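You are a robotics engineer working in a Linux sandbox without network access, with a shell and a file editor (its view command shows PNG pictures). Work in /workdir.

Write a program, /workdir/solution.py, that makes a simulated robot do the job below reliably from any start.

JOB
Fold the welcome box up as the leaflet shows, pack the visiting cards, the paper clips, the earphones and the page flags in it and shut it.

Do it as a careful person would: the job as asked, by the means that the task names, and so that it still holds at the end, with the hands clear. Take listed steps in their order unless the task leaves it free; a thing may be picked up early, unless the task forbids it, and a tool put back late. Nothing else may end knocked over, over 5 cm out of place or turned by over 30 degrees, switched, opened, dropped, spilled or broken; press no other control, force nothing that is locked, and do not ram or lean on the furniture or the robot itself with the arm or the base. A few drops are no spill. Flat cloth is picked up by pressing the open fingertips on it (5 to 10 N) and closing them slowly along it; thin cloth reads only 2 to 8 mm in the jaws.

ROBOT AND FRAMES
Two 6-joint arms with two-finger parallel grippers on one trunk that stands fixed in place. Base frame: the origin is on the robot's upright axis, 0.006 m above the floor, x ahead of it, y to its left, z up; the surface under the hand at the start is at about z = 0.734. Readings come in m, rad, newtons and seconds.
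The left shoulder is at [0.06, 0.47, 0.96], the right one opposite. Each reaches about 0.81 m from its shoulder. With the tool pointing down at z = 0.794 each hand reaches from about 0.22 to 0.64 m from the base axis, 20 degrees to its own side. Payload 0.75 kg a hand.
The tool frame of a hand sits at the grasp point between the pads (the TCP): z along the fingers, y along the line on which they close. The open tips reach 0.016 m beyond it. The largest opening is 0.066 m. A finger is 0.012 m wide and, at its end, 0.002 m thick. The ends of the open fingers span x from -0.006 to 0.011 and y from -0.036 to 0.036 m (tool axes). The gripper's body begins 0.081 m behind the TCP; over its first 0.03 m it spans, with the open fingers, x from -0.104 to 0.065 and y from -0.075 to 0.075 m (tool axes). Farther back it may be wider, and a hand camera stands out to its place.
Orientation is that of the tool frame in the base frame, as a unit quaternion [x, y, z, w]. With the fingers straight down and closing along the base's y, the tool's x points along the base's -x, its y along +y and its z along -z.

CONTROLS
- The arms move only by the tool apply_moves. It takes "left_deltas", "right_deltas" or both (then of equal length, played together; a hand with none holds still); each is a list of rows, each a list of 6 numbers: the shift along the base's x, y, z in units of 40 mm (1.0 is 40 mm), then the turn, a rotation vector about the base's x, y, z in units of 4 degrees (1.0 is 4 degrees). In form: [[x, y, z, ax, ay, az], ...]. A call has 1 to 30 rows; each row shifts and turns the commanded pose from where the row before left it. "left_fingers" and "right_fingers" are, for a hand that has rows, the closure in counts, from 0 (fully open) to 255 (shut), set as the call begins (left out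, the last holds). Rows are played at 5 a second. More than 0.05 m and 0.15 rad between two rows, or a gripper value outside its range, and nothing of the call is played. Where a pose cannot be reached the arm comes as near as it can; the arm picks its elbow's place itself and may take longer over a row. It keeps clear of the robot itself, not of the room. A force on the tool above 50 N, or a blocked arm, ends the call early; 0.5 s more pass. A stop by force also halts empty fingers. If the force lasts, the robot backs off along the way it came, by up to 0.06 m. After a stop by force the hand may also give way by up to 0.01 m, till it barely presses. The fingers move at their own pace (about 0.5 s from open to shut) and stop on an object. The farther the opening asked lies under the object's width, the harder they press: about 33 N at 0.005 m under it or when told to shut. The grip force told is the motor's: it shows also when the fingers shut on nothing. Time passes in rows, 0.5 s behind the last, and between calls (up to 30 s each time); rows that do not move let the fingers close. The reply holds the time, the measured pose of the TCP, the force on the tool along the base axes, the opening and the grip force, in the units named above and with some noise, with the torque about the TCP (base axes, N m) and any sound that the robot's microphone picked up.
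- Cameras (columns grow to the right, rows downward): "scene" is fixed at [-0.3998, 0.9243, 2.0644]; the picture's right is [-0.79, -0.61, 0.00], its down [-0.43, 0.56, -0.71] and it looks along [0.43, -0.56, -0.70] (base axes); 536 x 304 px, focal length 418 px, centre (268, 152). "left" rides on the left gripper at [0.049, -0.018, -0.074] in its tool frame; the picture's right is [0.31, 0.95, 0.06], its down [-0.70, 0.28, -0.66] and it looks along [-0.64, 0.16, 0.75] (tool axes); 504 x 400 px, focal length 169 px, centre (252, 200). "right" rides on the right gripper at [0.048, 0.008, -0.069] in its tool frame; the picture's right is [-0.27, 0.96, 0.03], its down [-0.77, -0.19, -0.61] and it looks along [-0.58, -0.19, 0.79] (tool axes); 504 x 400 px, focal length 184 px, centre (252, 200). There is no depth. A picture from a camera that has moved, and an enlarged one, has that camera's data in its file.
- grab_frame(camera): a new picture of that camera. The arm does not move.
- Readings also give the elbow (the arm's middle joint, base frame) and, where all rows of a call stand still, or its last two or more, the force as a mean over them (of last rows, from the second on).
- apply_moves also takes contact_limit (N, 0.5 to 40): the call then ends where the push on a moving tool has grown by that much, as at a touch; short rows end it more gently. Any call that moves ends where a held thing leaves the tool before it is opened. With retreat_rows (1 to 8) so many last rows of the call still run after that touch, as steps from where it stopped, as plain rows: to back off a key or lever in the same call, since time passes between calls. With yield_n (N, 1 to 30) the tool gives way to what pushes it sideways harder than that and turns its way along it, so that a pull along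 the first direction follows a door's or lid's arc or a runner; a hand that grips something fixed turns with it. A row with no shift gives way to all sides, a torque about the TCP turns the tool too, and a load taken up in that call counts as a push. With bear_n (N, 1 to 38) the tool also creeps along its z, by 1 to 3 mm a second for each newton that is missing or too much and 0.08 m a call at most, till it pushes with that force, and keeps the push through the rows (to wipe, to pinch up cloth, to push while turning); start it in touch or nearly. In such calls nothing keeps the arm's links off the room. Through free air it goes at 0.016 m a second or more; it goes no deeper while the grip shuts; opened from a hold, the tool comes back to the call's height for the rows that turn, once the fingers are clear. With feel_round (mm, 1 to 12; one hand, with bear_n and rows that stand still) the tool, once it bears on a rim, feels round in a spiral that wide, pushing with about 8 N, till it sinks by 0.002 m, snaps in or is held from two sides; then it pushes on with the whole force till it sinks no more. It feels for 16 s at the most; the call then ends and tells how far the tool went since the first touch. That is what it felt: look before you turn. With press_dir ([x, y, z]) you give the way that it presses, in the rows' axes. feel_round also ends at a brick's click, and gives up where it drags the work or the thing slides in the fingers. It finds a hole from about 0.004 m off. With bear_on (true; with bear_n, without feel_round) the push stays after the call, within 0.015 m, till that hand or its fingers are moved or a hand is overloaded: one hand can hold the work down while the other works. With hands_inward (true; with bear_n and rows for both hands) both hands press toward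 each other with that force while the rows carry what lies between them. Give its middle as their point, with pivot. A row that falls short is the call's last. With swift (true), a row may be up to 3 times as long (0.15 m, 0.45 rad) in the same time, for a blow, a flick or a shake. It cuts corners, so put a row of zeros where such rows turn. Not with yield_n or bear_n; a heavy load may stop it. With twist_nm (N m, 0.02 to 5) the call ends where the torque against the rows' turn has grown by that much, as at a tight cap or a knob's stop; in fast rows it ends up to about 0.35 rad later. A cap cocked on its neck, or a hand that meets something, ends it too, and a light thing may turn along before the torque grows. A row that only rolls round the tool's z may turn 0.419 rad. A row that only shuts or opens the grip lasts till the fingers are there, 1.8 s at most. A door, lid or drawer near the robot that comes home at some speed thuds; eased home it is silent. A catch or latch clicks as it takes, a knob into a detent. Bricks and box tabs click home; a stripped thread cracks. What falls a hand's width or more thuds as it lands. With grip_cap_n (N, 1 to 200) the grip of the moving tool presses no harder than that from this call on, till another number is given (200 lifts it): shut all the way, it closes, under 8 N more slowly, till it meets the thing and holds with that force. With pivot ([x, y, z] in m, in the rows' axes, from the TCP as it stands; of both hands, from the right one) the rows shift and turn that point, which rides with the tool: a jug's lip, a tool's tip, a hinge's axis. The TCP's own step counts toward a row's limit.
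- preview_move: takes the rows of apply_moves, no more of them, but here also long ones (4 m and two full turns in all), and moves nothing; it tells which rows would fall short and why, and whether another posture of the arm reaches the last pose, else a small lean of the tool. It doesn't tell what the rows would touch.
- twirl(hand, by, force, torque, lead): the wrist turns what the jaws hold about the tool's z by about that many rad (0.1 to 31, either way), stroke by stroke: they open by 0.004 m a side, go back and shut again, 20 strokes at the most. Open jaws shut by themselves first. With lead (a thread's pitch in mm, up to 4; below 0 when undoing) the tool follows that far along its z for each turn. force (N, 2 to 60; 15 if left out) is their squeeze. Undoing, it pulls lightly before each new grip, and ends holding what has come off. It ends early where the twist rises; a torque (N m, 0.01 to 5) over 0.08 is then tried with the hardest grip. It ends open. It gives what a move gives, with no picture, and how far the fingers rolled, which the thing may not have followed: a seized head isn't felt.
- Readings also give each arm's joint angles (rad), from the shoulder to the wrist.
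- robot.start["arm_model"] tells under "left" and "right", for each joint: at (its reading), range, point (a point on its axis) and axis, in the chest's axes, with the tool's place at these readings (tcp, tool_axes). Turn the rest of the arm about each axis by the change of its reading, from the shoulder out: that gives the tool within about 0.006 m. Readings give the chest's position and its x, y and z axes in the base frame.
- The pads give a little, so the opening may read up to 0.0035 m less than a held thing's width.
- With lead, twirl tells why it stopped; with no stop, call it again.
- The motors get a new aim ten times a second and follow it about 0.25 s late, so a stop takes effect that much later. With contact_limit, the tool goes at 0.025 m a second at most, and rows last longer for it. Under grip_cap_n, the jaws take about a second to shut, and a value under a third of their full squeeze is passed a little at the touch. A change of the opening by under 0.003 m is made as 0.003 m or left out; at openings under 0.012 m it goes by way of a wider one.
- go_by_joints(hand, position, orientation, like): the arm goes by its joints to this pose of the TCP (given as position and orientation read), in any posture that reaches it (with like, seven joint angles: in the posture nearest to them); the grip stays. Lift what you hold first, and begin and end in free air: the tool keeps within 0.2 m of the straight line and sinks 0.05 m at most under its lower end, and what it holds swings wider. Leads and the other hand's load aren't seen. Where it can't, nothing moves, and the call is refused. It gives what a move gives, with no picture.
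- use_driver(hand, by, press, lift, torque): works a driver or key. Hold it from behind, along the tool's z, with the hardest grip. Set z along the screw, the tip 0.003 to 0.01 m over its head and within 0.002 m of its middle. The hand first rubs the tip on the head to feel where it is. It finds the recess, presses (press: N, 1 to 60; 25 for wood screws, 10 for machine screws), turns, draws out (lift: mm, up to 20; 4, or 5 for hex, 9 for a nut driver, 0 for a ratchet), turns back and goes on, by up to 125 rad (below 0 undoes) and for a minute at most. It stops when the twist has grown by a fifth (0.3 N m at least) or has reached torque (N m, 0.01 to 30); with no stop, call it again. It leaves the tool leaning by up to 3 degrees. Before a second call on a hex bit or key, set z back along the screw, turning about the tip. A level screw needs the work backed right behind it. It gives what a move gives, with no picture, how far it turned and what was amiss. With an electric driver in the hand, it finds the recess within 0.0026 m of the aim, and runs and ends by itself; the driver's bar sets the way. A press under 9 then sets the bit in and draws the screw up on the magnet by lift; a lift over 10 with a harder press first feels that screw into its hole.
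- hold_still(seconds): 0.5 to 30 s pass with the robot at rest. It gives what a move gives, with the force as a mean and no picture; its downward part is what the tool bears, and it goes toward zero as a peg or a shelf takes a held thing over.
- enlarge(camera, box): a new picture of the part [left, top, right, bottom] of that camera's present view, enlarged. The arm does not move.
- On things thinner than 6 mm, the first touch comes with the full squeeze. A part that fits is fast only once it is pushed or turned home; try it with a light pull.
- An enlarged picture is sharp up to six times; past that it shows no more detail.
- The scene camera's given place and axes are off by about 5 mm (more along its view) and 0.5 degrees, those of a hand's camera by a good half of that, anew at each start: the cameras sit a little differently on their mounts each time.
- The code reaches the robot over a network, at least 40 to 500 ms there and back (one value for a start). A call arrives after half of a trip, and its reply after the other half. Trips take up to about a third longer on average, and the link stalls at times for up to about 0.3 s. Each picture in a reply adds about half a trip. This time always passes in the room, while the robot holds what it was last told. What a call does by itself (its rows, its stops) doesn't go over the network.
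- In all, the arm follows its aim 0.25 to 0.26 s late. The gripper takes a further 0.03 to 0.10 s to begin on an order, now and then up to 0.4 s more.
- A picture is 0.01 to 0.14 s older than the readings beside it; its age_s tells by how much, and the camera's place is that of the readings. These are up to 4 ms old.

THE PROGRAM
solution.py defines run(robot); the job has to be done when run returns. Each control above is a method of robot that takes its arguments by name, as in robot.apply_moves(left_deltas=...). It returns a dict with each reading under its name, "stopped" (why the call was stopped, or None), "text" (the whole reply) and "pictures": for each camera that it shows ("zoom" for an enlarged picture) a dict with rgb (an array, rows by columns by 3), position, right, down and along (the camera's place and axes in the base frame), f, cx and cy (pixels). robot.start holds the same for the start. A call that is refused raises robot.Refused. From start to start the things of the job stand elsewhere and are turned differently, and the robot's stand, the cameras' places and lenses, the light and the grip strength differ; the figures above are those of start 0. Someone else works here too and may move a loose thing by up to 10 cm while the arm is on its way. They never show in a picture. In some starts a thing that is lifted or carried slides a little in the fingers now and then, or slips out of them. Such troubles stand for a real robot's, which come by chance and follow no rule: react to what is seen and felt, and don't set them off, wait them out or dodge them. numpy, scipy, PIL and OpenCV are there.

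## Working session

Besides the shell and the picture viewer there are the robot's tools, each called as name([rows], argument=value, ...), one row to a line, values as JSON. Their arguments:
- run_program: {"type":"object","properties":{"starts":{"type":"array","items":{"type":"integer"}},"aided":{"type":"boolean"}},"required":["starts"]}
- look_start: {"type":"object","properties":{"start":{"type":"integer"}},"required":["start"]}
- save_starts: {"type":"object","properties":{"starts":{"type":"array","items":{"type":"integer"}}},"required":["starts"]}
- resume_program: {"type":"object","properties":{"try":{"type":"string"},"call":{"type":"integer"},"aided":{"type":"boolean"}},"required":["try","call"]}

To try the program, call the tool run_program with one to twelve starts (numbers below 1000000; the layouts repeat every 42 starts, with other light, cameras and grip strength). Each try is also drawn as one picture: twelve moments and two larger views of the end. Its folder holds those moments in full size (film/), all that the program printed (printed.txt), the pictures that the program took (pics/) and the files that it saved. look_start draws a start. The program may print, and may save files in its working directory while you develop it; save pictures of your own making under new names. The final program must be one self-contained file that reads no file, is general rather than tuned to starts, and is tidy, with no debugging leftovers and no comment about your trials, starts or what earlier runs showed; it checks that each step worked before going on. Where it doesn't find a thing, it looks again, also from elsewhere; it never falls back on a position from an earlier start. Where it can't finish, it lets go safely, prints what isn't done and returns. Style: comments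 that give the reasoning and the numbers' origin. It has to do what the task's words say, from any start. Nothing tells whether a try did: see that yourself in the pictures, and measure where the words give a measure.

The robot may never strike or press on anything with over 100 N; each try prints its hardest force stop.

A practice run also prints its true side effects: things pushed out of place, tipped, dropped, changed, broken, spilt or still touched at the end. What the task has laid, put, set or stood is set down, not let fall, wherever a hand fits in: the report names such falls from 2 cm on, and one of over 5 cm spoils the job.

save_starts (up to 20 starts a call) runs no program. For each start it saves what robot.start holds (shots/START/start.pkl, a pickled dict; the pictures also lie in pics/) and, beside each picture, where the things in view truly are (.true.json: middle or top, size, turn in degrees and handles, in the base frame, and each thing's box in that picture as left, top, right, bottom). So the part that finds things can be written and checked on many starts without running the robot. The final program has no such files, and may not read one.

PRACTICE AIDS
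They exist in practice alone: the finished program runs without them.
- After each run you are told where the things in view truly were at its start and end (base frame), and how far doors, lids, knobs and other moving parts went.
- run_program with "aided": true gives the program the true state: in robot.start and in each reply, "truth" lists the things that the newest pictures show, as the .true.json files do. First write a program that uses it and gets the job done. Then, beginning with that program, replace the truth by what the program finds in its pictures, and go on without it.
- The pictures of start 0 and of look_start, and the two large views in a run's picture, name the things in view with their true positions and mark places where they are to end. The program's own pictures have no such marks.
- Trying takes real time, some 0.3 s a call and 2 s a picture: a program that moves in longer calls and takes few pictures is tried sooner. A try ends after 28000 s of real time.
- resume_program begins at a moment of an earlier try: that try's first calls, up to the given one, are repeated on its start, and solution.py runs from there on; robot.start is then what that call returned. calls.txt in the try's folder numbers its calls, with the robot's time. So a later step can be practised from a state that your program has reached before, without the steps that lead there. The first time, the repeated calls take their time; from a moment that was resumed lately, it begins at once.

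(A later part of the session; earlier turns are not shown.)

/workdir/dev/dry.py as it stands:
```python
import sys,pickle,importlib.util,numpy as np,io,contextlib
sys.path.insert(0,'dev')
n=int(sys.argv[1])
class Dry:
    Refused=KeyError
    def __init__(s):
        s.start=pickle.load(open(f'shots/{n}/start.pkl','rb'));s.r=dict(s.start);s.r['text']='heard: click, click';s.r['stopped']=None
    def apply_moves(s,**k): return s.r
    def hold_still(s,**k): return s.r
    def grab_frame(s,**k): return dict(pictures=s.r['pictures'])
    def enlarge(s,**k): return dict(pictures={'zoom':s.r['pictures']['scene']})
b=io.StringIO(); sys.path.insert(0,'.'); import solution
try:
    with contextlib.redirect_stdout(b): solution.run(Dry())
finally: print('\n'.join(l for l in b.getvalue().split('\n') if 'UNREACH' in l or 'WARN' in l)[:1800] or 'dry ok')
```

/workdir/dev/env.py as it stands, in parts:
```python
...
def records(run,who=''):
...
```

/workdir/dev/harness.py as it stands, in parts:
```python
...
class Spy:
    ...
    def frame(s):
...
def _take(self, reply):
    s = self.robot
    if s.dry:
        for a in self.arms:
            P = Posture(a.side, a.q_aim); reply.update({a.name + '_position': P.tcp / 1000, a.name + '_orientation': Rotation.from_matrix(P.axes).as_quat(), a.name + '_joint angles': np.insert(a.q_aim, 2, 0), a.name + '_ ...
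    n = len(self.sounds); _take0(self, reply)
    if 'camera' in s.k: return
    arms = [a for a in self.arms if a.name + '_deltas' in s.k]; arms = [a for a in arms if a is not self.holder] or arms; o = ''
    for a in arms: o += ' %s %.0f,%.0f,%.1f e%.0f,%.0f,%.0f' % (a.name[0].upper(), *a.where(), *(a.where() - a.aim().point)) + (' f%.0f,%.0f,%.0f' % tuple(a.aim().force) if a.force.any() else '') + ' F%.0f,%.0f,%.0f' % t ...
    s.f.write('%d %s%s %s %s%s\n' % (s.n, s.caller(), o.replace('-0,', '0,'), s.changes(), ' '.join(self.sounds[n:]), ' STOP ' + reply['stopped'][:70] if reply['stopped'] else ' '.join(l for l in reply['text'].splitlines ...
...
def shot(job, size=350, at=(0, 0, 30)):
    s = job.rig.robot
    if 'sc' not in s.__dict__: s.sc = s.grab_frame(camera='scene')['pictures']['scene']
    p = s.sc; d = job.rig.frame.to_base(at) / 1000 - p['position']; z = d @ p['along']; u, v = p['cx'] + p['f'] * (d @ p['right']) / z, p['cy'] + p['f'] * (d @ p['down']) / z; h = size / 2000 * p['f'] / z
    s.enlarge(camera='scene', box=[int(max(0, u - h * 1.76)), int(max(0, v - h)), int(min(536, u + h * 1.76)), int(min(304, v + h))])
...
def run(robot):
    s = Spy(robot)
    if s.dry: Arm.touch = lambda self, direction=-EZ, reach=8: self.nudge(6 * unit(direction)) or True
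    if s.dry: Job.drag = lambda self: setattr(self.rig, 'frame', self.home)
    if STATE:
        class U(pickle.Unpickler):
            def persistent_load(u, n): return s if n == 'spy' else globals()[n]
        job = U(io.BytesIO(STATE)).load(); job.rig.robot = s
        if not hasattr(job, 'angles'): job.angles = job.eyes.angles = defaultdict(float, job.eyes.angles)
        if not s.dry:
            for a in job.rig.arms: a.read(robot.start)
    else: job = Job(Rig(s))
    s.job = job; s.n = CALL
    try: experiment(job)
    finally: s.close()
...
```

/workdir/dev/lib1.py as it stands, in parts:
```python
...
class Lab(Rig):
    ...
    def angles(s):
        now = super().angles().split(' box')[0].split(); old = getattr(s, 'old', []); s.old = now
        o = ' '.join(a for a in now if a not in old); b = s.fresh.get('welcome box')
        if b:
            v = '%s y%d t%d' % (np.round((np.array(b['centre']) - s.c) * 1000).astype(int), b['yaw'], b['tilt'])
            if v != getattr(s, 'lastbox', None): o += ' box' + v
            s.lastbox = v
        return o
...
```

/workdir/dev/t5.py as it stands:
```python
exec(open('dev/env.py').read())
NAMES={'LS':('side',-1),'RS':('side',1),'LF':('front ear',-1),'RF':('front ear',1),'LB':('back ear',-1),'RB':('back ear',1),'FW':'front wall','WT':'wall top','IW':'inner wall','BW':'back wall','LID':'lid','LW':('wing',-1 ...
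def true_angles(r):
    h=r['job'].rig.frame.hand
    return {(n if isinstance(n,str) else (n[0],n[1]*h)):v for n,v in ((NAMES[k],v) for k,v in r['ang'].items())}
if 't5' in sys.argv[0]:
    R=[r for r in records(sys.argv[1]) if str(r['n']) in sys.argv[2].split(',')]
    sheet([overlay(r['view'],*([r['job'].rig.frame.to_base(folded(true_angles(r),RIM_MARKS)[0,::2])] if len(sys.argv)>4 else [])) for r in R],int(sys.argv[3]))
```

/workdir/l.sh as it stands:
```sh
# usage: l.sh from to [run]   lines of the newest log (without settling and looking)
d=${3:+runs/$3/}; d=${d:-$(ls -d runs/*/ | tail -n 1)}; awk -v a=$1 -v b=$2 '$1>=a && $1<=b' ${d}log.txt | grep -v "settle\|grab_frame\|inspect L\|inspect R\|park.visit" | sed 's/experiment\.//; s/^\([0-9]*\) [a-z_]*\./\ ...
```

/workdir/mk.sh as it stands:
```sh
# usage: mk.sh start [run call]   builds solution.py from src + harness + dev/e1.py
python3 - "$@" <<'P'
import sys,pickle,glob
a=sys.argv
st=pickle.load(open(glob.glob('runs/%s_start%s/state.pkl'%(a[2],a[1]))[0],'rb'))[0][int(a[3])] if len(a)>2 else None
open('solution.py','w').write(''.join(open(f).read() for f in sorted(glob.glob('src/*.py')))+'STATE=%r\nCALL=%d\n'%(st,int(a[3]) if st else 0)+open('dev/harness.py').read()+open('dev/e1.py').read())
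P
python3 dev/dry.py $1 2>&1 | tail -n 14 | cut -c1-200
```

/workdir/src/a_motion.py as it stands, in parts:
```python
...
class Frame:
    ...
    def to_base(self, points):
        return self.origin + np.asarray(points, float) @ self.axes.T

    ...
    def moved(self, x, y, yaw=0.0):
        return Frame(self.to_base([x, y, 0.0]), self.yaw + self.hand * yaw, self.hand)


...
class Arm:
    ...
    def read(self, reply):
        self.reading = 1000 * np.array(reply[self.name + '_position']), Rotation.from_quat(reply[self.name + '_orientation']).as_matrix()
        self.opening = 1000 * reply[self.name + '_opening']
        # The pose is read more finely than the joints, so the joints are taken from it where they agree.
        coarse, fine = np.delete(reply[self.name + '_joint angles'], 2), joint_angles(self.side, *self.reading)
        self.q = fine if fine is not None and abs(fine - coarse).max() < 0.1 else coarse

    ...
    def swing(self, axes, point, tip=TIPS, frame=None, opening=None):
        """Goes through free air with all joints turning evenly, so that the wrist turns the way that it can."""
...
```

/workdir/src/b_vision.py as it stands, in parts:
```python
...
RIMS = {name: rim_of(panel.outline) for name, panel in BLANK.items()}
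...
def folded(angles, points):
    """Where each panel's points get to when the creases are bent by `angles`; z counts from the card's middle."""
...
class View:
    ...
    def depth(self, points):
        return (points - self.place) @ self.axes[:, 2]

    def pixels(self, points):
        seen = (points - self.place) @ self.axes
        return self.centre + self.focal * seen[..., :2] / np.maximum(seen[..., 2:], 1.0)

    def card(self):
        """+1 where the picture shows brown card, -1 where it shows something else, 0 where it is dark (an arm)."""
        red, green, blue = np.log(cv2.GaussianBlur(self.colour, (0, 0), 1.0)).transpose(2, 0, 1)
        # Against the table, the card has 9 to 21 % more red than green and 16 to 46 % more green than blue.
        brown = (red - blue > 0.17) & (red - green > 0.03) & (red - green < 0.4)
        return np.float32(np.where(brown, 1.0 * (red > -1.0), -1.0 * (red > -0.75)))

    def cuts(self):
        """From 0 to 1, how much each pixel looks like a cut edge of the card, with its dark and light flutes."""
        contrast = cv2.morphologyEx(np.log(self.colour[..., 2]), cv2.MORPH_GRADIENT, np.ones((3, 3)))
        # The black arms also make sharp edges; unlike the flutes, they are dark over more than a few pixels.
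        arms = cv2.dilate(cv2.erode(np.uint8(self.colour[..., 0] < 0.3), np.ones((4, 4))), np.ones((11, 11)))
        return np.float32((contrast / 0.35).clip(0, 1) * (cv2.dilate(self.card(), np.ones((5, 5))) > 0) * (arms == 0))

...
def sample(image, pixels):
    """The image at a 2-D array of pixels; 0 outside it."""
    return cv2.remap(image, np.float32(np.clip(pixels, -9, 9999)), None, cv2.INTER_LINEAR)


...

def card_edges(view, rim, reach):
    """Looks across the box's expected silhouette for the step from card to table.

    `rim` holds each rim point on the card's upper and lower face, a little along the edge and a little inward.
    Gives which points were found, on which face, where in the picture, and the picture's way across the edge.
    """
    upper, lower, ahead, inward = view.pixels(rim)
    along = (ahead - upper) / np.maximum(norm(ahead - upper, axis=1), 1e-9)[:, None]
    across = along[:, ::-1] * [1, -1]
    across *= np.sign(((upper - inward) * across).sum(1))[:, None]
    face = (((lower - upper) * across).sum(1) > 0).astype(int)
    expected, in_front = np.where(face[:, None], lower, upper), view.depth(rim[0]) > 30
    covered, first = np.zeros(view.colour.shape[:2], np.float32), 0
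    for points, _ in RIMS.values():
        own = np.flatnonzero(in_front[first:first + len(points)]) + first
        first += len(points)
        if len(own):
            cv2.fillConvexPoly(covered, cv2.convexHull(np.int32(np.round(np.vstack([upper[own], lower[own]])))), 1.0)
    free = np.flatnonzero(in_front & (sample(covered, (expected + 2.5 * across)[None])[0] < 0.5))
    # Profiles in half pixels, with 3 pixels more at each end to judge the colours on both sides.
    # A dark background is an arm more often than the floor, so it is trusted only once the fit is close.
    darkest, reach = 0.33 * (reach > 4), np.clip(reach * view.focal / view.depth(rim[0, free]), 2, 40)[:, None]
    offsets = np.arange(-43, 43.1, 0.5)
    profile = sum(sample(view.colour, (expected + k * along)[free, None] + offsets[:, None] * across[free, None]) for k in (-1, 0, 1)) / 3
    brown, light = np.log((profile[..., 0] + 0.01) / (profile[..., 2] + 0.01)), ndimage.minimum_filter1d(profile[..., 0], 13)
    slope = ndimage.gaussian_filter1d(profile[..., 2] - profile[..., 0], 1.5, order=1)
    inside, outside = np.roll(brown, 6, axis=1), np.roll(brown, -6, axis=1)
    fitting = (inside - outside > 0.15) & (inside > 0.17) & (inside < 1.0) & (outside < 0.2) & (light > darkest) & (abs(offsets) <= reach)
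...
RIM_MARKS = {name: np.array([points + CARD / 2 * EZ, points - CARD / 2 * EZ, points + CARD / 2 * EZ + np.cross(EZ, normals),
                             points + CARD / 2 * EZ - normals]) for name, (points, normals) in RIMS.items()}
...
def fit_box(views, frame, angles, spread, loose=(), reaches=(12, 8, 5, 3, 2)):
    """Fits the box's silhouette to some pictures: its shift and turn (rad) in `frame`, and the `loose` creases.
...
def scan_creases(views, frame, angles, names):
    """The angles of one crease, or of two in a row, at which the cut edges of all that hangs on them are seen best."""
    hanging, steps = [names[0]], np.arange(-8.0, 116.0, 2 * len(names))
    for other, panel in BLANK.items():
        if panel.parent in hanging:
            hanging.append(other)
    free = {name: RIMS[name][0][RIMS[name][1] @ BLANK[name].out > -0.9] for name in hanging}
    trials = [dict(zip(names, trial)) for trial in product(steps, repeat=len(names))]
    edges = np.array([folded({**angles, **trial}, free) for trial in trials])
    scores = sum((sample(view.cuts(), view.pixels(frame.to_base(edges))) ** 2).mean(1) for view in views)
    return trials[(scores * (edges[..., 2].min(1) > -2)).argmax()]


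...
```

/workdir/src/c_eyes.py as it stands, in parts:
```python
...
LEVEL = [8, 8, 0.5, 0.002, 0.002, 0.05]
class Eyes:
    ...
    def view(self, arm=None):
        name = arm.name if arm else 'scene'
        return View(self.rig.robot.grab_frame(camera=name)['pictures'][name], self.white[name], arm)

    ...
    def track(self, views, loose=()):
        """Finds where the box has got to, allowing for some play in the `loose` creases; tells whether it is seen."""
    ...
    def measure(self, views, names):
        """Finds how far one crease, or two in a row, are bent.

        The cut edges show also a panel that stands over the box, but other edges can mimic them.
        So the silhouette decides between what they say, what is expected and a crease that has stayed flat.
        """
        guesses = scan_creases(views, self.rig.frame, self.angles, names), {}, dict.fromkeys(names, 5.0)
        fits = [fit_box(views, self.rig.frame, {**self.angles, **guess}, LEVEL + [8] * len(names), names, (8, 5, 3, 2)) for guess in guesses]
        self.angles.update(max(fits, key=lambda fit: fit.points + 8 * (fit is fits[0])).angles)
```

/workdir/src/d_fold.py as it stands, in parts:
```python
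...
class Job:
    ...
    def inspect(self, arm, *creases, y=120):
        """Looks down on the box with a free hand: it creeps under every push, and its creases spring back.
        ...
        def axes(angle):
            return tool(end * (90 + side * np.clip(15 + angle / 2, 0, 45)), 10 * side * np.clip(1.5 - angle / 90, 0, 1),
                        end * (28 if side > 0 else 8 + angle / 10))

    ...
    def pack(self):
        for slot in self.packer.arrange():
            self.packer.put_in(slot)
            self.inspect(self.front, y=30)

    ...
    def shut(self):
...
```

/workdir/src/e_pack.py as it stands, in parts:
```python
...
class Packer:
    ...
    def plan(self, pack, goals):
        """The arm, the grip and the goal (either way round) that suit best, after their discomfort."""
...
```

resume_program(try="060_start14", call=397, aided=true)

```text
start 14: the program ran to its end; ended at 1344 s after 207 calls; force stops 0; side effects: none; picture: runs/061_start14/film.png
truly, at the start (base frame, m): welcome box middle [0.467, -0.094, 0.733], turned 6.0 degrees; visiting cards middle [0.56, 0.254, 0.741], turned 11.0 degrees; welcome box inside top [0.467, -0.092, 0.735], turned 6.0 degrees; paper clips middle [0.581, -0.438, 0.742], turned 133.0 degrees; earphones middle [0.361, 0.302, 0.744], turned -68.0 degrees; page flags middle [0.589, -0.322, 0.74], turned 60.0 degrees; welcome box left lid wing middle [0.343, 0.104, 0.733], turned to 0.0 degrees (shut 90.0, open 0.0); welcome box lid middle [0.444, 0.112, 0.733], turned to 0.0 degrees (shut 90.0, open 0.0); welcome box left back ear middle [0.345, -0.001, 0.733], turned to 0.0 degrees (shut 90.0, open 0.0); welcome box lid flap middle [0.433, 0.208, 0.733], turned to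 0.0 degrees (shut 90.0, open 0.0); welcome box back wall middle [0.455, 0.011, 0.733], turned to -0.0 degrees (shut 90.0, open 0.0); welcome box left front ear middle [0.368, -0.213, 0.733], turned to -0.0 degrees (shut 90.0, open 0.0); welcome box inner wall middle [0.485, -0.255, 0.733], turned to 0.0 degrees (shut 90.0, open 0.0); welcome box wall top middle [0.481, -0.227, 0.733], turned to -0.0 degrees (shut 90.0, open 0.0); welcome box front wall middle [0.478, -0.2, 0.733], turned to -0.0 degrees (shut 90.0, open 0.0); welcome box right lid wing middle [0.544, 0.126, 0.733], turned to 0.0 degrees (shut 90.0, open 0.0)
truly, at the end (base frame, m): welcome box middle [0.408, -0.001, 0.733], turned 0.0 degrees; visiting cards middle [0.541, 0.373, 0.741], turned 90.0 degrees; welcome box inside top [0.408, 0.001, 0.735], turned 0.0 degrees; paper clips middle [0.581, -0.438, 0.742], turned 133.0 degrees; earphones middle [0.398, 0.411, 0.744], turned 1.0 degrees; page flags middle [0.589, -0.322, 0.74], turned 60.0 degrees; welcome box wall top middle [0.408, -0.08, 0.782], turned to 87.2 degrees (shut 90.0, open 0.0); welcome box right front ear middle [0.465, -0.079, 0.758], turned to 89.6 degrees (shut 90.0, open 0.0); welcome box inner wall middle [0.408, -0.076, 0.758], turned to 92.0 degrees (shut 90.0, open 0.0); welcome box front wall middle [0.408, -0.083, 0.758], turned to 89.4 degrees (shut 90.0, open 0.0); welcome box right side middle [0.494, 0.0, 0.758], turned to 89.8 degrees (shut 90.0, open 0.0); welcome box lid flap middle [0.406, 0.232, 0.878], turned to 71.3 degrees (shut 90.0, open 0.0); welcome box left side middle [0.321, -0.002, 0.758], turned to 89.1 degrees (shut 90.0, open 0.0); welcome box right back ear middle [0.466, 0.078, 0.758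], turned to 89.3 degrees (shut 90.0, open 0.0); welcome box left back ear middle [0.348, 0.077, 0.758], turned to 89.8 degrees (shut 90.0, open 0.0); welcome box back wall middle [0.407, 0.1, 0.749], turned to 39.3 degrees (shut 90.0, open 0.0)
truly, parts that move: welcome box left lid wing turns from 90 (shut) to 0 (open) degrees: 0 at the start, 0 to 152.7 on the way, 91.3 at the end; welcome box lid turns from 90 (shut) to 0 (open) degrees: 0 at the start, -1.2 to 13.5 on the way, 0.2 at the end; welcome box left back ear turns from 90 (shut) to 0 (open) degrees: 0 at the start, 0 to 150.6 on the way, 89.8 at the end; welcome box lid flap turns from 90 (shut) to 0 (open) degrees: 0 at the start, 0 to 120.9 on the way, 71.3 at the end; welcome box back wall turns from 90 (shut) to 0 (open) degrees: -0 at the start, -1.9 to 90.5 on the way, 39.3 at the end; welcome box left front ear turns from 90 (shut) to 0 (open) degrees: -0 at the start, -0 to 89.6 on the way, 89.6 at the end; welcome box inner wall turns from 90 (shut) to 0 (open) degrees: 0 at the start, 0 to 109.2 on the way, 92 at the end; welcome box wall top turns from 90 (shut) to 0 (open) degrees: -0 at the start, -0 to 90 on the way, 87.2 at the end
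```

```bash
cd /workdir && sh l.sh 397 700 | grep -v " touch\| hold\| let_go\|release_wall\|grip_wall\|give_way" | cut -c1-120 | sed 's/ F[-0-9,]* / /'
```

```text
401 TRACK True err -1,-0,-0.0 at 405,-104,1 t857
402 lift_lid L 2,349,153.2 e2,-1,3 w0.0 
403 lift_lid L 0,343,98.1 e0,-2,3 
404 lift_lid R -1,-85,17.0 e-1,0,1 BW-2 LID-1 box-1,-8,1 tilt27 
405 lift_lid L -1,257,63.9 e-1,-1,2 
406 lift_lid R -1,-77,17.1 e-1,1,2 LID11 FL2 box1,3,-1 tilt3 
415 press R 0,-17,1.8 e-1,-1,-1 f0,0,-24 LID13 box2,4,-1 
416 get_behind_lid L 2,206,100.4 e2,1,0 LID14 FL1 
417 get_behind_lid L 3,177,100.8 e3,2,1 LID12 
418 get_behind_lid L 3,136,86.4 e3,1,1 w59.7 BW72 LID10 
419 get_behind_lid L 3,130,71.1 e3,0,1 BW79 LID9 
420 raise_back_wall L 2,138,7.2 e2,0,1 w0.0 BW64 LID5 box1,4,-1 
424 raise_back_wall L -1,138,3.1 e-1,0,1 
428 raise_back_wall L -2,88,36.8 e-2,2,-1 f0,-4,0 BW90 LID1 
429 raise_back_wall 
430 raise_back_wall L -2,315,111.3 e-2,-2,1 BW41 
435 TRACK True err -1,-2,0.1 at 405,-102,0 t939
435 MEASURE BW=41/41 LID=1/0
441 press R 1,-19,1.6 e0,0,-0 f0,0,-24 box1,2,0 
442 lay_lid L -114,288,211.4 e-2,-2,1 w0.0 
443 lay_lid L -51,211,95.4 e-51,99,50 LID-1 
444 lay_lid L -3,110,45.8 e-3,-2,1 BW35 
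445 lay_lid L -3,127,2.4 e-3,3,-1 f0,0,-4 
446 press L -3,128,2.5 e0,0,0 f0,0,-10 
447 lay_lid 
448 lay_lid L -1,264,12.8 e-1,-1,1 
457 press R 0,155,1.6 e-1,-1,-1 f0,0,-24 
458 fold_lid_panels L -2,324,133.5 e-2,-1,2 
462 TRACK True err -1,-2,0.0 at 405,-102,0 t1011
463 pry L 123,220,81.1 e-3,-3,1 w65.8 box1,1,0 
464 pry L 124,220,6.7 e-3,-3,1 
469 pry L 123,223,-0.8 e-3,0,-0 f0,0,-4 
470 pry L 122,223,-0.4 e-3,0,0 f-7,0,-4 
472 pry L 121,223,7.7 e-1,0,8 f-15,0,-2 RW12 box1,2,1 
474 pry L 119,225,35.8 e-1,2,-2 RW33 
475 pry L 119,225,107.4 e0,2,0 
479 TRACK True err -0,-2,-0.3 at 406,-102,0 t1043
479 MEASURE RW=32/33
480 fold L 128,249,79.7 e0,1,-0 w65.8 box0,1,0 
481 fold L 129,251,4.3 e1,3,0 
484 fold L 101,245,26.7 e-3,-3,5 f-4,0,2 RW61 
485 fold L 52,247,15.3 e-3,-1,1 f-1,0,-3 RW155 
486 fold RW157 
487 fold L 89,248,47.6 e-2,0,-1 RW94 
488 fold L 96,249,89.4 e-1,1,-1 
492 TRACK True err -1,-1,-0.4 at 405,-102,0 t1087
492 MEASURE RW=95/94
493 pry L -128,223,79.3 e-1,0,-1 w65.8 box1,1,0 
494 pry L -129,225,6.0 e-2,2,-0 
501 pry L -126,223,-1.2 e1,0,0 f0,0,-4 
502 pry L -122,224,-1.0 e2,1,0 f7,0,-4 
504 pry L -122,224,-1.0 e0,1,0 f15,0,-2 
505 pry L -118,223,29.0 e3,-1,2 LW14 
506 pry L -119,224,98.6 e2,0,1 
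510 TRACK True err -0,-1,-0.3 at 406,-102,0 t1119
510 MEASURE LW=14/14
511 fold L -127,248,82.3 e2,0,2 w65.8 box0,1,0 
512 fold L -127,249,6.8 e1,1,3 
515 fold L -114,247,20.0 e-10,-1,-2 f4,0,2 LW37 
516 fold L -54,244,16.4 e1,-4,2 f1,0,-3 LW152 
517 fold LW153 
518 fold L -89,247,48.5 e2,-1,-0 LW92 
519 fold L -95,246,90.2 e2,-2,0 LW91 
523 TRACK True err 0,-1,-0.4 at 406,-102,0 t1162
523 MEASURE LW=91/91
524 pry L 2,327,81.3 e2,-1,1 w65.8 
525 pry L 0,328,7.8 e0,-1,2 
529 pry L -1,328,-0.5 e-1,-1,-0 f0,0,-4 
530 pry L -2,326,-0.5 e-2,-1,-0 f0,-7,-4 
532 pry L -2,325,-0.5 e-2,0,-0 f0,-15,-2 
533 pry L 0,322,28.7 e2,-2,1 FL15 
534 pry L -1,323,98.9 e1,-1,1 
538 TRACK True err -0,-1,-0.3 at 406,-102,0 t1185
538 MEASURE FL=15/15
539 fold L 0,330,81.3 e0,-1,1 w65.8 
540 fold L 1,330,4.6 e1,-1,1 
543 fold L 2,309,24.2 e2,2,2 f0,-4,2 FL53 
544 fold L 1,269,29.2 e1,1,1 f0,-3,-1 FL120 
545 fold FL121 
546 fold L 0,293,49.7 e0,1,0 FL72 
547 fold L 2,299,90.2 e2,1,0 
551 TRACK True err -0,-2,-0.3 at 406,-103,0 t1221
551 MEASURE FL=70/72
559 lift_lid L 2,351,152.4 e2,1,2 w0.0 box0,2,0 
560 lift_lid L 0,345,97.2 e0,0,2 LID-1 
561 lift_lid R 0,-86,16.3 e0,0,1 BW3 box-1,-8,1 tilt27 
562 lift_lid L -1,258,63.6 e-1,0,2 
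563 lift_lid R 0,-77,16.6 e0,1,2 box-1,2,0 
570 press R 1,-18,1.6 e0,0,-0 f0,0,-24 
571 get_behind_lid L 0,206,100.4 e0,1,0 LID3 
572 get_behind_lid L 0,176,101.2 e0,1,1 
573 get_behind_lid L 2,137,85.9 e2,2,1 w59.5 BW73 LID7 
574 get_behind_lid L 1,131,70.4 e1,1,0 BW78 
575 raise_back_wall L 2,139,6.8 e2,1,1 w0.0 BW62 LID5 
578 raise_back_wall L 1,139,1.9 e1,1,-0 
582 raise_back_wall L -3,86,38.6 e-3,0,1 f0,-4,0 RB90 BW90 LID1 
583 raise_back_wall 
584 raise_back_wall L 1,317,110.9 e1,0,1 BW42 
589 TRACK True err -2,-2,-0.3 at 403,-105,-0 t1317
589 MEASURE BW=89/42 LID=87/0
602 TRACK True err -2,-2,-0.1 at 406,-3,0 t1341
602 MEASURE BW=85/39 LID=91/0
604 shot enlarge scene
```

```bash
cd /workdir && python3 dev/t5.py 061 587,589,600,602 2 1
```

```text
(no output)
```

View /workdir/pics/m.png

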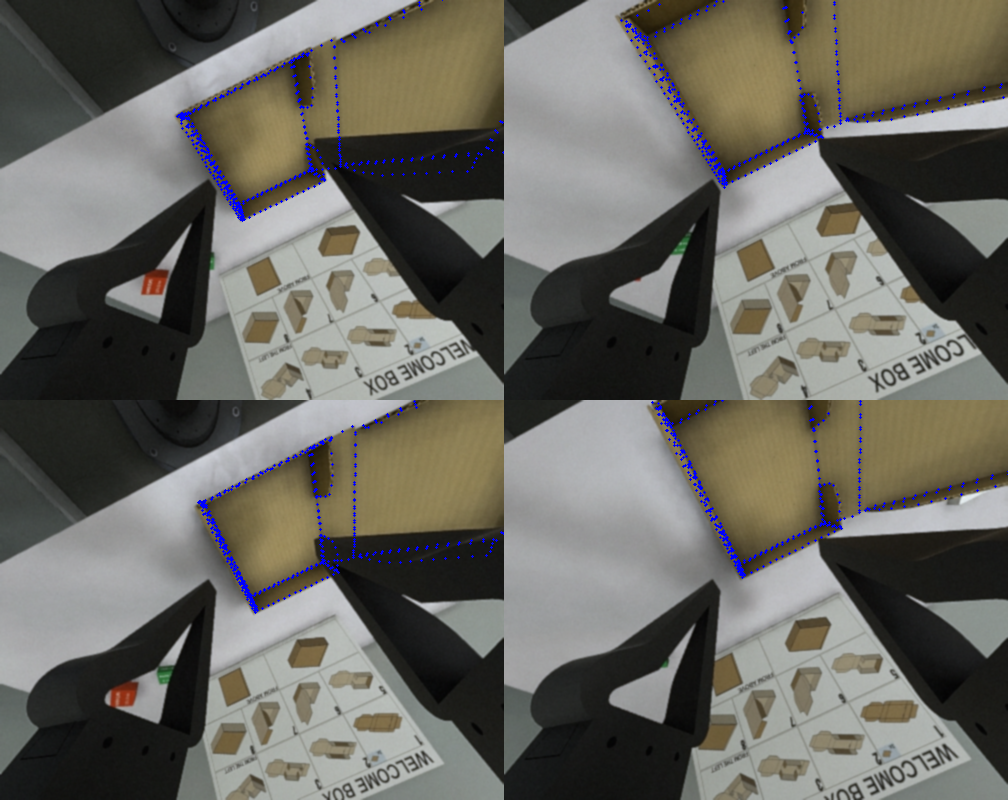

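```bash
cd /workdir && python3 - <<'E'
p='src/b_vision.py'; s=open(p).read()
s=s.replace('''    """The angles of one crease, or of two in a row, at which the cut edges of all that hangs on them are seen best."""''','''    """Three distinct bends of one crease, or of two in a row, at which the cut edges of what hangs on them are seen best."""''')
s=s.replace('''    trials = [dict(zip(names, trial)) for trial in product(steps, repeat=len(names))]
    edges = np.array([folded({**angles, **trial}, free) for trial in trials])
    scores = sum((sample(view.cuts(), view.pixels(frame.to_base(edges))) ** 2).mean(1) for view in views)
    return trials[(scores * (edges[..., 2].min(1) > -2)).argmax()]
''','''    trials = np.array(list(product(steps, repeat=len(names))))
    edges = np.array([folded({**angles, **dict(zip(names, trial))}, free) for trial in trials])
    scores = sum((sample(view.cuts(), view.pixels(frame.to_base(edges))) ** 2).mean(1) for view in views) * (edges[..., 2].min(1) > -2)
    for _ in range(3):
        best = trials[scores.argmax()]
        scores = scores - (abs(trials - best).max(1) < 15)
        yield dict(zip(names, best))


def card_covered(views, frame, angles):
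    """How many more pixels of card than of other things the box's silhouette covers."""
    rim = frame.to_base(folded(angles, RIM_MARKS))
    return sum((view.card() * silhouette(view, rim)).sum() for view in views)
''')
s=s.replace('''    covered, first = np.zeros(view.colour.shape[:2], np.float32), 0
    for points, _ in RIMS.values():
        own = np.flatnonzero(in_front[first:first + len(points)]) + first
        first += len(points)
        if len(own):
            cv2.fillConvexPoly(covered, cv2.convexHull(np.int32(np.round(np.vstack([upper[own], lower[own]])))), 1.0)
    free = np.flatnonzero(in_front & (sample(covered, (expected + 2.5 * across)[None])[0] < 0.5))
''','''    free = np.flatnonzero(in_front & (sample(silhouette(view, rim), (expected + 2.5 * across)[None])[0] < 0.5))
''')
s=s.replace('''def card_edges(''','''def silhouette(view, rim):
    """1 where the box should be in a picture; `rim` begins with its rim points on both faces of the card."""
    covered = np.zeros(view.colour.shape[:2], np.float32)
    for own in np.split(rim[:2], np.cumsum([len(points) for points, _ in RIMS.values()])[:-1], axis=1):
        in_front = own[view.depth(own) > 30]
        if len(in_front):
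            cv2.fillConvexPoly(covered, cv2.convexHull(np.int32(np.round(view.pixels(in_front)))), 1.0)
    return covered


def card_edges(''',1)
open(p,'w').write(s)
p='src/c_eyes.py'; s=open(p).read()
a=s.index("        guesses = scan_creases")
s=s[:a]+'''        frame, options = self.rig.frame, []
        for rank, guess in enumerate([*scan_creases(views, frame, self.angles, names), {}, dict.fromkeys(names, 5.0)]):
            fit = fit_box(views, frame, {**self.angles, **guess}, LEVEL + [8] * len(names), names, (8, 5, 3, 2))
            covered = card_covered(views, frame.moved(*fit.shift[:2], np.degrees(fit.swing[2])), fit.angles)
            options.append((covered * (1 - 0.003 * rank), fit.angles))
        self.angles.update(max(options, key=lambda option: option[0])[1])
'''
open(p,'w').write(s)
E
cat > dev/t7.py <<'E'
# t7.py RUN names(comma; chain with +) expected [who]
exec(open('dev/t5.py').read())
who=sys.argv[4] if len(sys.argv)>4 else 'inspect'
R=records(sys.argv[1],who)
if who!='inspect': R=[r for r in R for _ in (0,1)]
for r0,r in zip(R[::2],R[1::2]):
    A=true_angles(r);v=[r0['view'],r['view']];e=r['job'].eyes;o=[];e.angles=defaultdict(float,A);t=time.time();e.track(v)
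    for c in sys.argv[2].split(','):
        N=[NAMES[k] for k in c.split('+')];e.angles=defaultdict(float,{**A,**dict.fromkeys(N,float(sys.argv[3]))});e.measure(v,N)
        o.append(' '.join('%s %d/%d'%(k,e.angles[NAMES[k]],A.get(NAMES[k],0)) for k in c.split('+')))
    print(r['n'],r['cam'][0],' | '.join(o),'%.0fs'%(time.time()-t))
E
python3 dev/t7.py 061 BW+LID,LB,RB,LW,FL 60; python3 dev/t7.py 057 LS,RS,LF,RB 50 track
```

```text
401 l BW 0/0 LID 0/0 | LB 86/90 | RB 90/89 | LW 0/0 | FL 0/0 5s
435 r BW 35/41 LID -1/0 | LB 96/90 | RB 91/89 | LW 14/0 | FL 114/1 5s
462 l BW -1/0 LID 1/0 | LB 1/90 | RB 87/89 | LW -5/0 | FL 4/1 5s
479 l BW -1/0 LID 1/0 | LB 1/90 | RB 106/89 | LW -3/0 | FL 3/1 5s
492 l BW -1/0 LID 2/0 | LB 1/90 | RB 87/89 | LW -2/0 | FL 3/1 5s
510 l BW -1/0 LID 2/0 | LB 1/90 | RB 18/89 | LW 15/13 | FL 4/1 5s
523 l BW -1/0 LID 2/0 | LB 1/90 | RB 21/89 | LW 91/91 | FL 4/1 5s
538 l BW -1/0 LID 1/0 | LB 1/90 | RB 13/89 | LW 89/91 | FL 15/14 6s
551 l BW 0/0 LID 0/0 | LB 1/90 | RB 15/89 | LW 91/91 | FL 70/71 5s
589 r BW 39/41 LID 2/0 | LB 101/90 | RB 88/89 | LW 90/91 | FL -8/71 5s
602 r BW 37/39 LID 1/0 | LB 105/89 | RB 81/89 | LW 92/91 | FL -8/71 5s
153 r LS 1/0 | RS 1/0 | LF 0/0 | RB 1/0 3s
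161 l LS 1/0 | RS 0/0 | LF 0/0 | RB 1/0 3s
179 l LS 13/12 | RS 0/0 | LF 1/0 | RB 1/0 3s
192 l LS 9/12 | RS 22/23 | LF 0/0 | RB 1/0 3s
200 l LS 12/12 | RS 23/23 | LF 0/0 | RB 2/0 3s
214 l LS 81/81 | RS 23/23 | LF -16/-16 | RB 2/0 3s
229 l LS 82/81 | RS 82/81 | LF -16/-16 | RB 0/-1 3s
238 l LS 77/76 | RS 82/81 | LF -17/-16 | RB 0/-1 3s
249 l LS 77/76 | RS 78/76 | LF -17/-16 | RB 83/82 3s
258 r LS 77/76 | RS 77/76 | LF -16/-16 | RB 82/82 3s
267 r LS 76/76 | RS 78/76 | LF 81/75 | RB 82/82 3s
277 r LS 76/76 | RS 77/76 | LF 79/75 | RB 81/82 4s
```

```bash
cd /workdir && python3 - <<'E'
p='src/c_eyes.py'; s=open(p).read()
s=s.replace('''            covered = card_covered(views, frame.moved(*fit.shift[:2], np.degrees(fit.swing[2])), fit.angles)
            options.append((covered * (1 - 0.003 * rank), fit.angles))''','''            # A panel that hardly shows in the silhouette is left as guessed.
            angles = {name: fit.angles[name] if variance < 1 else guess.get(name, self.angles[name])
                      for name, variance in zip(names, fit.covariance.diagonal()[6:])}
            options.append((card_covered(views, frame, {**self.angles, **angles}) * (1 - 0.006 * rank), angles))''')
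open(p,'w').write(s)
E
python3 dev/t7.py 061 BW+LID,LB,RB,LW,FL 60 | sed -n '1p;2p;6p;8p;10p;11p'; python3 dev/t7.py 057 LS,RS,LF,RB 50 track | sed -n '3,5p;11,12p'; python3 dev/t7.py 059 LB,RB,LF,RF,WT,FW+WT 50
```

```text
401 l BW 0/0 LID 0/0 | LB 86/90 | RB 88/89 | LW 0/0 | FL 0/0 5s
435 r BW 5/41 LID 5/0 | LB 92/90 | RB 92/89 | LW 14/0 | FL 114/1 5s
510 l BW -1/0 LID 2/0 | LB 1/90 | RB 18/89 | LW 15/13 | FL 4/1 5s
538 l BW -1/0 LID 1/0 | LB 1/90 | RB 13/89 | LW 89/91 | FL 15/14 5s
589 r BW 39/41 LID 5/0 | LB 92/90 | RB 92/89 | LW 90/91 | FL -8/71 5s
602 r BW 37/39 LID 5/0 | LB 92/89 | RB 90/89 | LW 92/91 | FL -8/71 5s
179 l LS -4/12 | RS 0/0 | LF 1/0 | RB 1/0 3s
192 l LS 0/12 | RS 22/23 | LF 0/0 | RB 1/0 3s
200 l LS 12/12 | RS 23/23 | LF 0/0 | RB 2/0 3s
267 r LS 76/76 | RS 78/76 | LF 72/75 | RB -4/82 3s
277 r LS 76/76 | RS 77/76 | LF 72/75 | RB 81/82 3s
281 r LB 84/83 | RB 80/82 | LF 76/75 | RF 75/76 | WT 1/0 | FW 0/0 WT 2/0 5s
296 r LB 84/83 | RB 80/82 | LF 74/75 | RF 76/76 | WT 12/12 | FW 1/0 WT 4/12 5s
314 r LB 86/83 | RB 80/82 | LF 74/75 | RF 76/76 | WT 13/13 | FW 7/6 WT 11/13 5s
378 r LB 82/83 | RB 82/82 | LF 94/89 | RF 94/89 | WT 80/80 | FW 87/89 WT 80/80 5s
```

```bash
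cd /workdir && python3 - <<'E'
p='src/c_eyes.py'; s=open(p).read()
a=s.index("        frame, options = self.rig.frame, []")
s=s[:a]+'''        frame, options = self.rig.frame, []
        for guess in (*scan_creases(views, frame, self.angles, names), {}, dict.fromkeys(names, 5.0)):
            angles = {**self.angles, **guess}
            options += [angles, fit_box(views, frame, angles, LEVEL + [8] * len(names), names, (8, 5, 3, 2)).angles]
        # A later option has to be better by more than the area's noise, about 0.3 %.
        self.angles.update(options[np.argmax([card_covered(views, frame, angles) * 0.997 ** rank for rank, angles in enumerate(options)])])
'''
open(p,'w').write(s)
E
python3 dev/t7.py 061 BW+LID,LB,RB,LW,FL 60 | sed -n '1p;2p;6p;8p;10p;11p'; python3 dev/t7.py 057 LS,RS,LF,RB 50 track | sed -n '3,5p;11,12p'; python3 dev/t7.py 059 LB,RB,LF,RF,WT,FW+WT 50
```

```text
401 l BW 0/0 LID 0/0 | LB 86/90 | RB 88/89 | LW -2/0 | FL 0/0 5s
435 r BW 35/41 LID -1/0 | LB 92/90 | RB 92/89 | LW 14/0 | FL 114/1 5s
510 l BW 0/0 LID 0/0 | LB -2/90 | RB 18/89 | LW 12/13 | FL 2/1 5s
538 l BW 0/0 LID 0/0 | LB -2/90 | RB 13/89 | LW 86/91 | FL 8/14 5s
589 r BW 39/41 LID 2/0 | LB 92/90 | RB 92/89 | LW 90/91 | FL -8/71 5s
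602 r BW 37/39 LID 1/0 | LB 92/89 | RB 90/89 | LW 92/91 | FL -8/71 5s
179 l LS -4/12 | RS 2/0 | LF 2/0 | RB 0/0 3s
192 l LS 0/12 | RS 26/23 | LF 2/0 | RB -4/0 3s
200 l LS 16/12 | RS 26/23 | LF 0/0 | RB 6/0 3s
267 r LS 78/76 | RS 78/76 | LF 72/75 | RB -4/82 3s
277 r LS 78/76 | RS 76/76 | LF 72/75 | RB 80/82 3s
281 r LB 84/83 | RB 80/82 | LF 76/75 | RF 76/76 | WT 6/0 | FW 0/0 WT 4/0 5s
296 r LB 84/83 | RB 80/82 | LF 74/75 | RF 76/76 | WT 14/12 | FW 4/0 WT 4/12 5s
314 r LB 86/83 | RB 80/82 | LF 74/75 | RF 76/76 | WT 12/13 | FW 12/6 WT 4/13 5s
378 r LB 82/83 | RB 82/82 | LF 94/89 | RF 94/89 | WT 80/80 | FW 88/89 WT 80/80 5s
```

```bash
cd /workdir && python3 - <<'E'
p='src/c_eyes.py'; s=open(p).read()
s=s.replace('''            options += [angles, fit_box(views, frame, angles, LEVEL + [8] * len(names), names, (8, 5, 3, 2)).angles]
''','''            if angles[names[0]] < 60:       # a low panel's angle shows more finely in the silhouette
                angles = fit_box(views, frame, angles, LEVEL + [8] * len(names), names, (8, 5, 3, 2)).angles
            options.append(angles)
''').replace("names), {}, dict.fromkeys(names, 5.0)):","names), {name: self.angles[name] for name in names}, dict.fromkeys(names, 5.0)):")
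open(p,'w').write(s)
E
python3 dev/t7.py 061 BW+LID,LB,RB,LW,FL 20 | sed -n '1p;2p;6p;8p;10p;11p'; python3 dev/t7.py 057 LS,RS,LF,RB 20 track | sed -n '3,5p;11,12p'
cat > dev/e1.py <<'E'
def experiment(job):
    job.angles.update({'back wall': 45, 'lid': 10}); job.inspect(job.front, ['back wall', 'lid'], y=60)
    job.pack(); shot(job, 300); job.shut(); shot(job, 300)
E
sed -i "s/self.eyes.measure(\[self.eyes.view(front)\], \['lid', 'flap'\])\n        lid/XX/" src/d_fold.py; grep -n "release_wall" runs/061*/log.txt | tail -n 1; sh mk.sh 14 061 598
```

```text
401 l BW 0/0 LID 0/0 | LB 86/90 | RB 88/89 | LW 0/0 | FL 0/0 4s
435 r BW 37/41 LID 9/0 | LB 92/90 | RB 92/89 | LW 14/0 | FL 114/1 4s
510 l BW -1/0 LID 2/0 | LB 1/90 | RB 18/89 | LW 15/13 | FL 4/1 5s
538 l BW -1/0 LID 1/0 | LB 1/90 | RB 13/89 | LW 86/91 | FL 15/14 4s
589 r BW 38/41 LID 3/0 | LB 92/90 | RB 92/89 | LW 90/91 | FL -8/71 4s
602 r BW 36/39 LID 1/0 | LB 92/89 | RB 90/89 | LW 92/91 | FL -8/71 4s
179 l LS 13/12 | RS 0/0 | LF 1/0 | RB 1/0 2s
192 l LS 9/12 | RS 22/23 | LF 0/0 | RB 1/0 3s
200 l LS 12/12 | RS 23/23 | LF 0/0 | RB 2/0 3s
267 r LS 78/76 | RS 78/76 | LF 72/75 | RB 80/82 2s
277 r LS 78/76 | RS 76/76 | LF 72/75 | RB 80/82 2s
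219:598 stand_lid_up.release_wall R 0,-77,115.0 e0,1,0 F0,1,4  
    job.pack(); shot(job, 300); job.shut(); shot(job, 300)
    ~~~~~~~~^^
  File "/workdir/solution.py", line 1257, in pack
    self.packer.put_in(slot)
    ~~~~~~~~~~~~~~~~~~^^^^^^
  File "/workdir/solution.py", line 1512, in put_in
    self.move(slot.name, [self.goal_in(slot, PACKS[slot.name])], way)
    ~~~~~~~~~^^^^^^^^^^^^^^^^^^^^^^^^^^^^^^^^^^^^^^^^^^^^^^^^^^^^^^^^
  File "/workdir/solution.py", line 1419, in move
    arm, axes, goal = self.take(name, goals)
                      ~~~~~~~~~^^^^^^^^^^^^^
  File "/workdir/solution.py", line 1399, in take
    raise Trouble('the %s could not be picked up' % name)
solution.Trouble: the earphones could not be picked up
```

```bash
cd /workdir && python3 - <<'E'
p='/workdir/dev/harness.py'; s=open(p).read()
s=s.replace("    if STATE:\n        class U","""    if s.dry:
        def take(self, name, goals):
            g = self.guesses[name][0]; cost, arm, axes, goal = self.plan(g, goals); print('WARN plan', name, arm.name, round(cost, 2), axes[:, 2].round(2), goal.origin, goal.yaw)
            arm.swing(axes, PAD_HEIGHT - 150 * axes[:, 2], PADS, g.frame, WIDE); arm.go(axes, PAD_HEIGHT, tip=PADS, frame=g.frame, opening=g.size[1]); return arm, axes, goal
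        Packer.take, Packer.survey, Packer.clear, Eyes.fit_errors = take, lambda *a: 0, lambda *a: 0, lambda *a: 0
    if STATE:
        class U""")
open(p,'w').write(s)
E
sh mk.sh 14 061 598
```

```text
WARN plan earphones left 0.03 [-0.1  0.  -1. ] [439.5  31.2 736.3] 180.0
WARN 608 put_in.move hands 3 table 237 platform 181 [38, 22, 217] [30, -60, 170]
WARN 611 put_in.move hands 1 table 152 platform 130 [38, 17, 74] [30, -60, 170]
WARN 614 put_in.move hands 7 table 134 platform 128 [36, 24, 56] [30, -60, 170]
WARN plan paper clips right 0.37 [ 0.1  0.  -1. ] [370.5  35.  736.3] 0.0
WARN plan visiting cards left 0.1 [ 0.1  0.  -1. ] [382.4 -23.8 736.3] 0.0
WARN 645 put_in.move hands 8 table 237 platform 167 [-27, 22, 217] [30, -30, 170]
WARN 648 put_in.move hands 0 table 152 platform 69 [-27, -34, 74] [30, -30, 170]
WARN 649 put_in.move hands 7 table 91 platform 70 [-22, -25, 13] [30, -30, 170]
WARN 650 put_in.move hands 7 table 96 platform 70 [-22, -25, 18] [30, -30, 170]
WARN 651 put_in.move hands 1 table 134 platform 70 [-25, -30, 56] [30, -30, 170]
WARN plan page flags right 0.22 [ 0.3  0.  -0.9] [453.9 -24.5 736.3] 0.0
```

resume_program(try="061_start14", call=598, aided=true)

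```text
start 14: the program ran to its end; ended at 1702 s after 161 calls; force stops 0; side effects: none; picture: runs/062_start14/film.png
truly, at the start (base frame, m): welcome box middle [0.467, -0.094, 0.733], turned 6.0 degrees; visiting cards middle [0.56, 0.254, 0.741], turned 11.0 degrees; welcome box inside top [0.467, -0.092, 0.735], turned 6.0 degrees; paper clips middle [0.581, -0.438, 0.742], turned 133.0 degrees; earphones middle [0.361, 0.302, 0.744], turned -68.0 degrees; page flags middle [0.589, -0.322, 0.74], turned 60.0 degrees; welcome box left lid wing middle [0.343, 0.104, 0.733], turned to 0.0 degrees (shut 90.0, open 0.0); welcome box lid middle [0.444, 0.112, 0.733], turned to 0.0 degrees (shut 90.0, open 0.0); welcome box left back ear middle [0.345, -0.001, 0.733], turned to 0.0 degrees (shut 90.0, open 0.0); welcome box lid flap middle [0.433, 0.208, 0.733], turned to 0.0 degrees (shut 90.0, open 0.0); welcome box back wall middle [0.455, 0.011, 0.733], turned to -0.0 degrees (shut 90.0, open 0.0); welcome box left front ear middle [0.368, -0.213, 0.733], turned to -0.0 degrees (shut 90.0, open 0.0); welcome box inner wall middle [0.485, -0.255, 0.733], turned to 0.0 degrees (shut 90.0, open 0.0); welcome box wall top middle [0.481, -0.227, 0.733], turned to -0.0 degrees (shut 90.0, open 0.0); welcome box front wall middle [0.478, -0.2, 0.733], turned to -0.0 degrees (shut 90.0, open 0.0); welcome box right lid wing middle [0.544, 0.126, 0.733], turned to 0.0 degrees (shut 90.0, open 0.0)
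truly, at the end (base frame, m): visiting cards middle [0.385, -0.027, 0.744], turned 180.0 degrees; welcome box inside top [0.407, -0.001, 0.735], turned 1.0 degrees; welcome box wall top middle [0.408, -0.082, 0.782], turned to 87.2 degrees (shut 90.0, open 0.0); welcome box front wall middle [0.408, -0.085, 0.758], turned to 89.4 degrees (shut 90.0, open 0.0); welcome box inner wall middle [0.408, -0.078, 0.758], turned to 92.0 degrees (shut 90.0, open 0.0); welcome box lid flap middle [0.408, -0.074, 0.756], turned to 88.4 degrees (shut 90.0, open 0.0); welcome box lid middle [0.407, 0.002, 0.779], turned to 91.9 degrees (shut 90.0, open 0.0); welcome box right side middle [0.493, -0.002, 0.758], turned to 89.7 degrees (shut 90.0, open 0.0); welcome box left lid wing middle [0.325, -0.002, 0.76], turned to 91.3 degrees (shut 90.0, open 0.0); welcome box left side middle [0.32, -0.004, 0.758], turned to 89.4 degrees (shut 90.0, open 0.0); welcome box back wall middle [0.406, 0.078, 0.758], turned to 90.3 degrees (shut 90.0, open 0.0); fuse carrier middle [0.357, 0.516, 0.753], turned -108.0 degrees; fuse block middle [0.357, 0.516, 0.742], turned -108.0 degrees; fuse module middle [0.493, 0.537, 0.75], turned -115.0 degrees; welcome box leaflet middle [0.756, -0.109, 0.864], turned -88.0 degrees; mains module middle [0.6, 0.531, 0.75], turned -110.0 degrees
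truly, parts that move: welcome box left lid wing turns from 90 (shut) to 0 (open) degrees: 0 at the start, 0 to 152.7 on the way, 91.3 at the end; welcome box lid turns from 90 (shut) to 0 (open) degrees: 0 at the start, -1.2 to 91.9 on the way, 91.9 at the end; welcome box left back ear turns from 90 (shut) to 0 (open) degrees: 0 at the start, 0 to 93.2 on the way, 89.8 at the end; welcome box lid flap turns from 90 (shut) to 0 (open) degrees: 0 at the start, 0 to 120.9 on the way, 88.4 at the end; welcome box back wall turns from 90 (shut) to 0 (open) degrees: -0 at the start, -1.9 to 90.6 on the way, 90.3 at the end; welcome box left front ear turns from 90 (shut) to 0 (open) degrees: -0 at the start, -0 to -0 on the way, -0 at the end; welcome box inner wall turns from 90 (shut) to 0 (open) degrees: 0 at the start, 0 to 92.6 on the way, 92 at the end; welcome box wall top turns from 90 (shut) to 0 (open) degrees: -0 at the start, -0 to 90 on the way, 87.2 at the end
743 pushed t1646 LS89 RS90 LB90 RB90 FW89 WT87 IW92 BW89 LID68 LW91 RW94 FL95
```

```bash
cd /workdir; sh l.sh 598 800 | grep -v " touch\| hold\| let_go\|release_wall\|grip_wall\|give_way\| visit\| take\| grasp" | cut -c1-120 | sed 's/ F[-0-9,]* / /' | awk '!/ move / || /w[0-9]|box/'; grep -n "grab_frame\|enlarge" runs/062*/log.txt | tail -n 12 | cut -d: -f2 | cut -d' ' -f1,2 | tr '\n' ';'
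```

```text
602 TRACK True err -2,-1,-0.2 at 406,-2,0 t1341
602 MEASURE BW=39/39 LID=0/-99
633 move L 35,31,14.5 e1,0,1 w53.5 
642 TRACK True err -2,-2,-0.2 at 406,-3,0 t1427
656 move R -36,34,13.8 e-1,0,1 w49.0 LB85 box1,2,0 
665 TRACK True err -1,-1,0.2 at 406,-2,0 t1477
685 move L -22,-22,14.9 e0,3,2 w57.3 BW38 
694 TRACK True err -1,-2,-0.2 at 406,-3,0 t1553
708 move R 49,-26,22.2 e1,-1,9 w57.8 box1,0,0 
716 TRACK True err -1,-1,0.2 at 406,-4,0 t1596
718 shot enlarge scene
719 shut R -1,-129,101.0 e-1,1,1 w65.8 box1,1,0 
720 shut R -2,-95,30.9 e-2,0,1 
722 shut R -1,-84,30.9 e-1,-1,1 
723 shut L 1,299,151.6 e1,-1,2 w0.0 
724 shut L 0,249,82.3 e0,-1,2 
725 get_behind_lid L 0,204,101.8 e0,-1,2 BW42 
726 get_behind_lid L 0,174,101.4 e0,-1,1 BW48 
727 get_behind_lid L 1,135,86.7 e1,0,2 w60.0 LB88 BW76 LID4 
728 get_behind_lid L 0,130,71.3 e0,0,1 LB89 BW81 
729 shut L 2,126,39.4 e2,1,1 BW82 
733 tip_lid L -5,83,35.8 e-5,0,-2 f0,-7,-3 w60.5 LB91 RB91 FW90 BW91 LID31 
734 tip_lid L -4,83,34.4 e-4,0,-4 f0,-7,-3 w60.0 LB93 RB93 LID44 
735 tip_lid L -4,83,35.2 e-4,0,-3 f0,-7,-3 w57.5 LID55 
736 tip_lid L -4,83,35.5 e-4,0,-2 f0,-7,-3 w57.5 LID63 
737 press L -4,84,33.8 e0,1,-2 f0,-1,-3 LID65 
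738 shut R -1,-97,31.5 e-1,1,1 LB92 RB92 FW89 
739 shut R -1,-134,100.4 e-1,1,0 
741 MEASURE LID=66/65 FL=70/71
742 shut R -1,-94,107.7 e-1,1,1 BW90 
743 shut R 5,-64,94.5 e5,-5,-1 LB90 RB90 BW89 LID68 FL95 
744 shot enlarge scene
745 shut L -5,86,32.9 e-1,3,-3 f0,-1,-3 w54.2 R -1,-69,62.0 e-1,-1,-2 f0,2,-2 F-1,1,-2 BW88 LID81 
746 shut R 1,-134,100.4 e1,1,0 FL94 
747 MEASURE LID=80/81 FL=108/94
748 shut R 0,-54,109.7 e0,-1,-0 BW89 
749 shut R 2,-52,60.8 e2,1,3 BW90 LID90 FL91 
750 insist R 2,-52,57.4 e2,1,-0 f0,0,-3 LID91 FL89 
751 shut LID92 
752 shut L -6,232,135.8 e-2,-1,0 FL88 
758 TRACK True err -2,-0,0.2 at 405,-3,1 t1699
758 MEASURE BW=92/90 LID=92/92
759 shot enlarge scene
694 inspect.view;697 take.view;714 inspect.view;716 inspect.view;717 experiment.shot;718 experiment.shot;741 shut.view;744 shut.shot;747 shut.view;756 inspect.view;758 inspect.view;759 experiment.shot;
```

```bash
cd /workdir && python3 dev/t5.py 062 714,716,741,747,758,759 3; sh l.sh 697 712 | cut -c1-100
```

```text
698 grasp R 179,-322,41.0 e-1,-1,1 F8,3,-1 w66.0 
700 grasp R 180,-323,12.9 e0,-2,1 F7,2,-3 
701 grasp R 182,-321,13.5 e2,0,2 F2,0,-2 w52.7 
702 move R 180,-323,54.0 e0,-2,-0 F1,0,4 
703 move R 180,-322,112.0 e-1,-1,-0 F0,-1,4 
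704 move R 50,-52,112.2 e-3,2,0 F7,8,0 
705 move R 51,-35,74.3 e-1,-1,0 F6,9,-0 
707 move R 50,-27,20.8 e2,-2,8 F9,11,-12 
708 move R 49,-26,22.2 e1,-1,9 F1,1,-1 w57.8 box1,0,0 
709 move R 46,-25,37.7 e-1,0,-0 F-3,-2,4 
710 move R 52,-53,113.2 e-1,1,1 F-7,-8,2 
711 move R 51,-53,119.2 e-1,1,0 F1,0,4 
```

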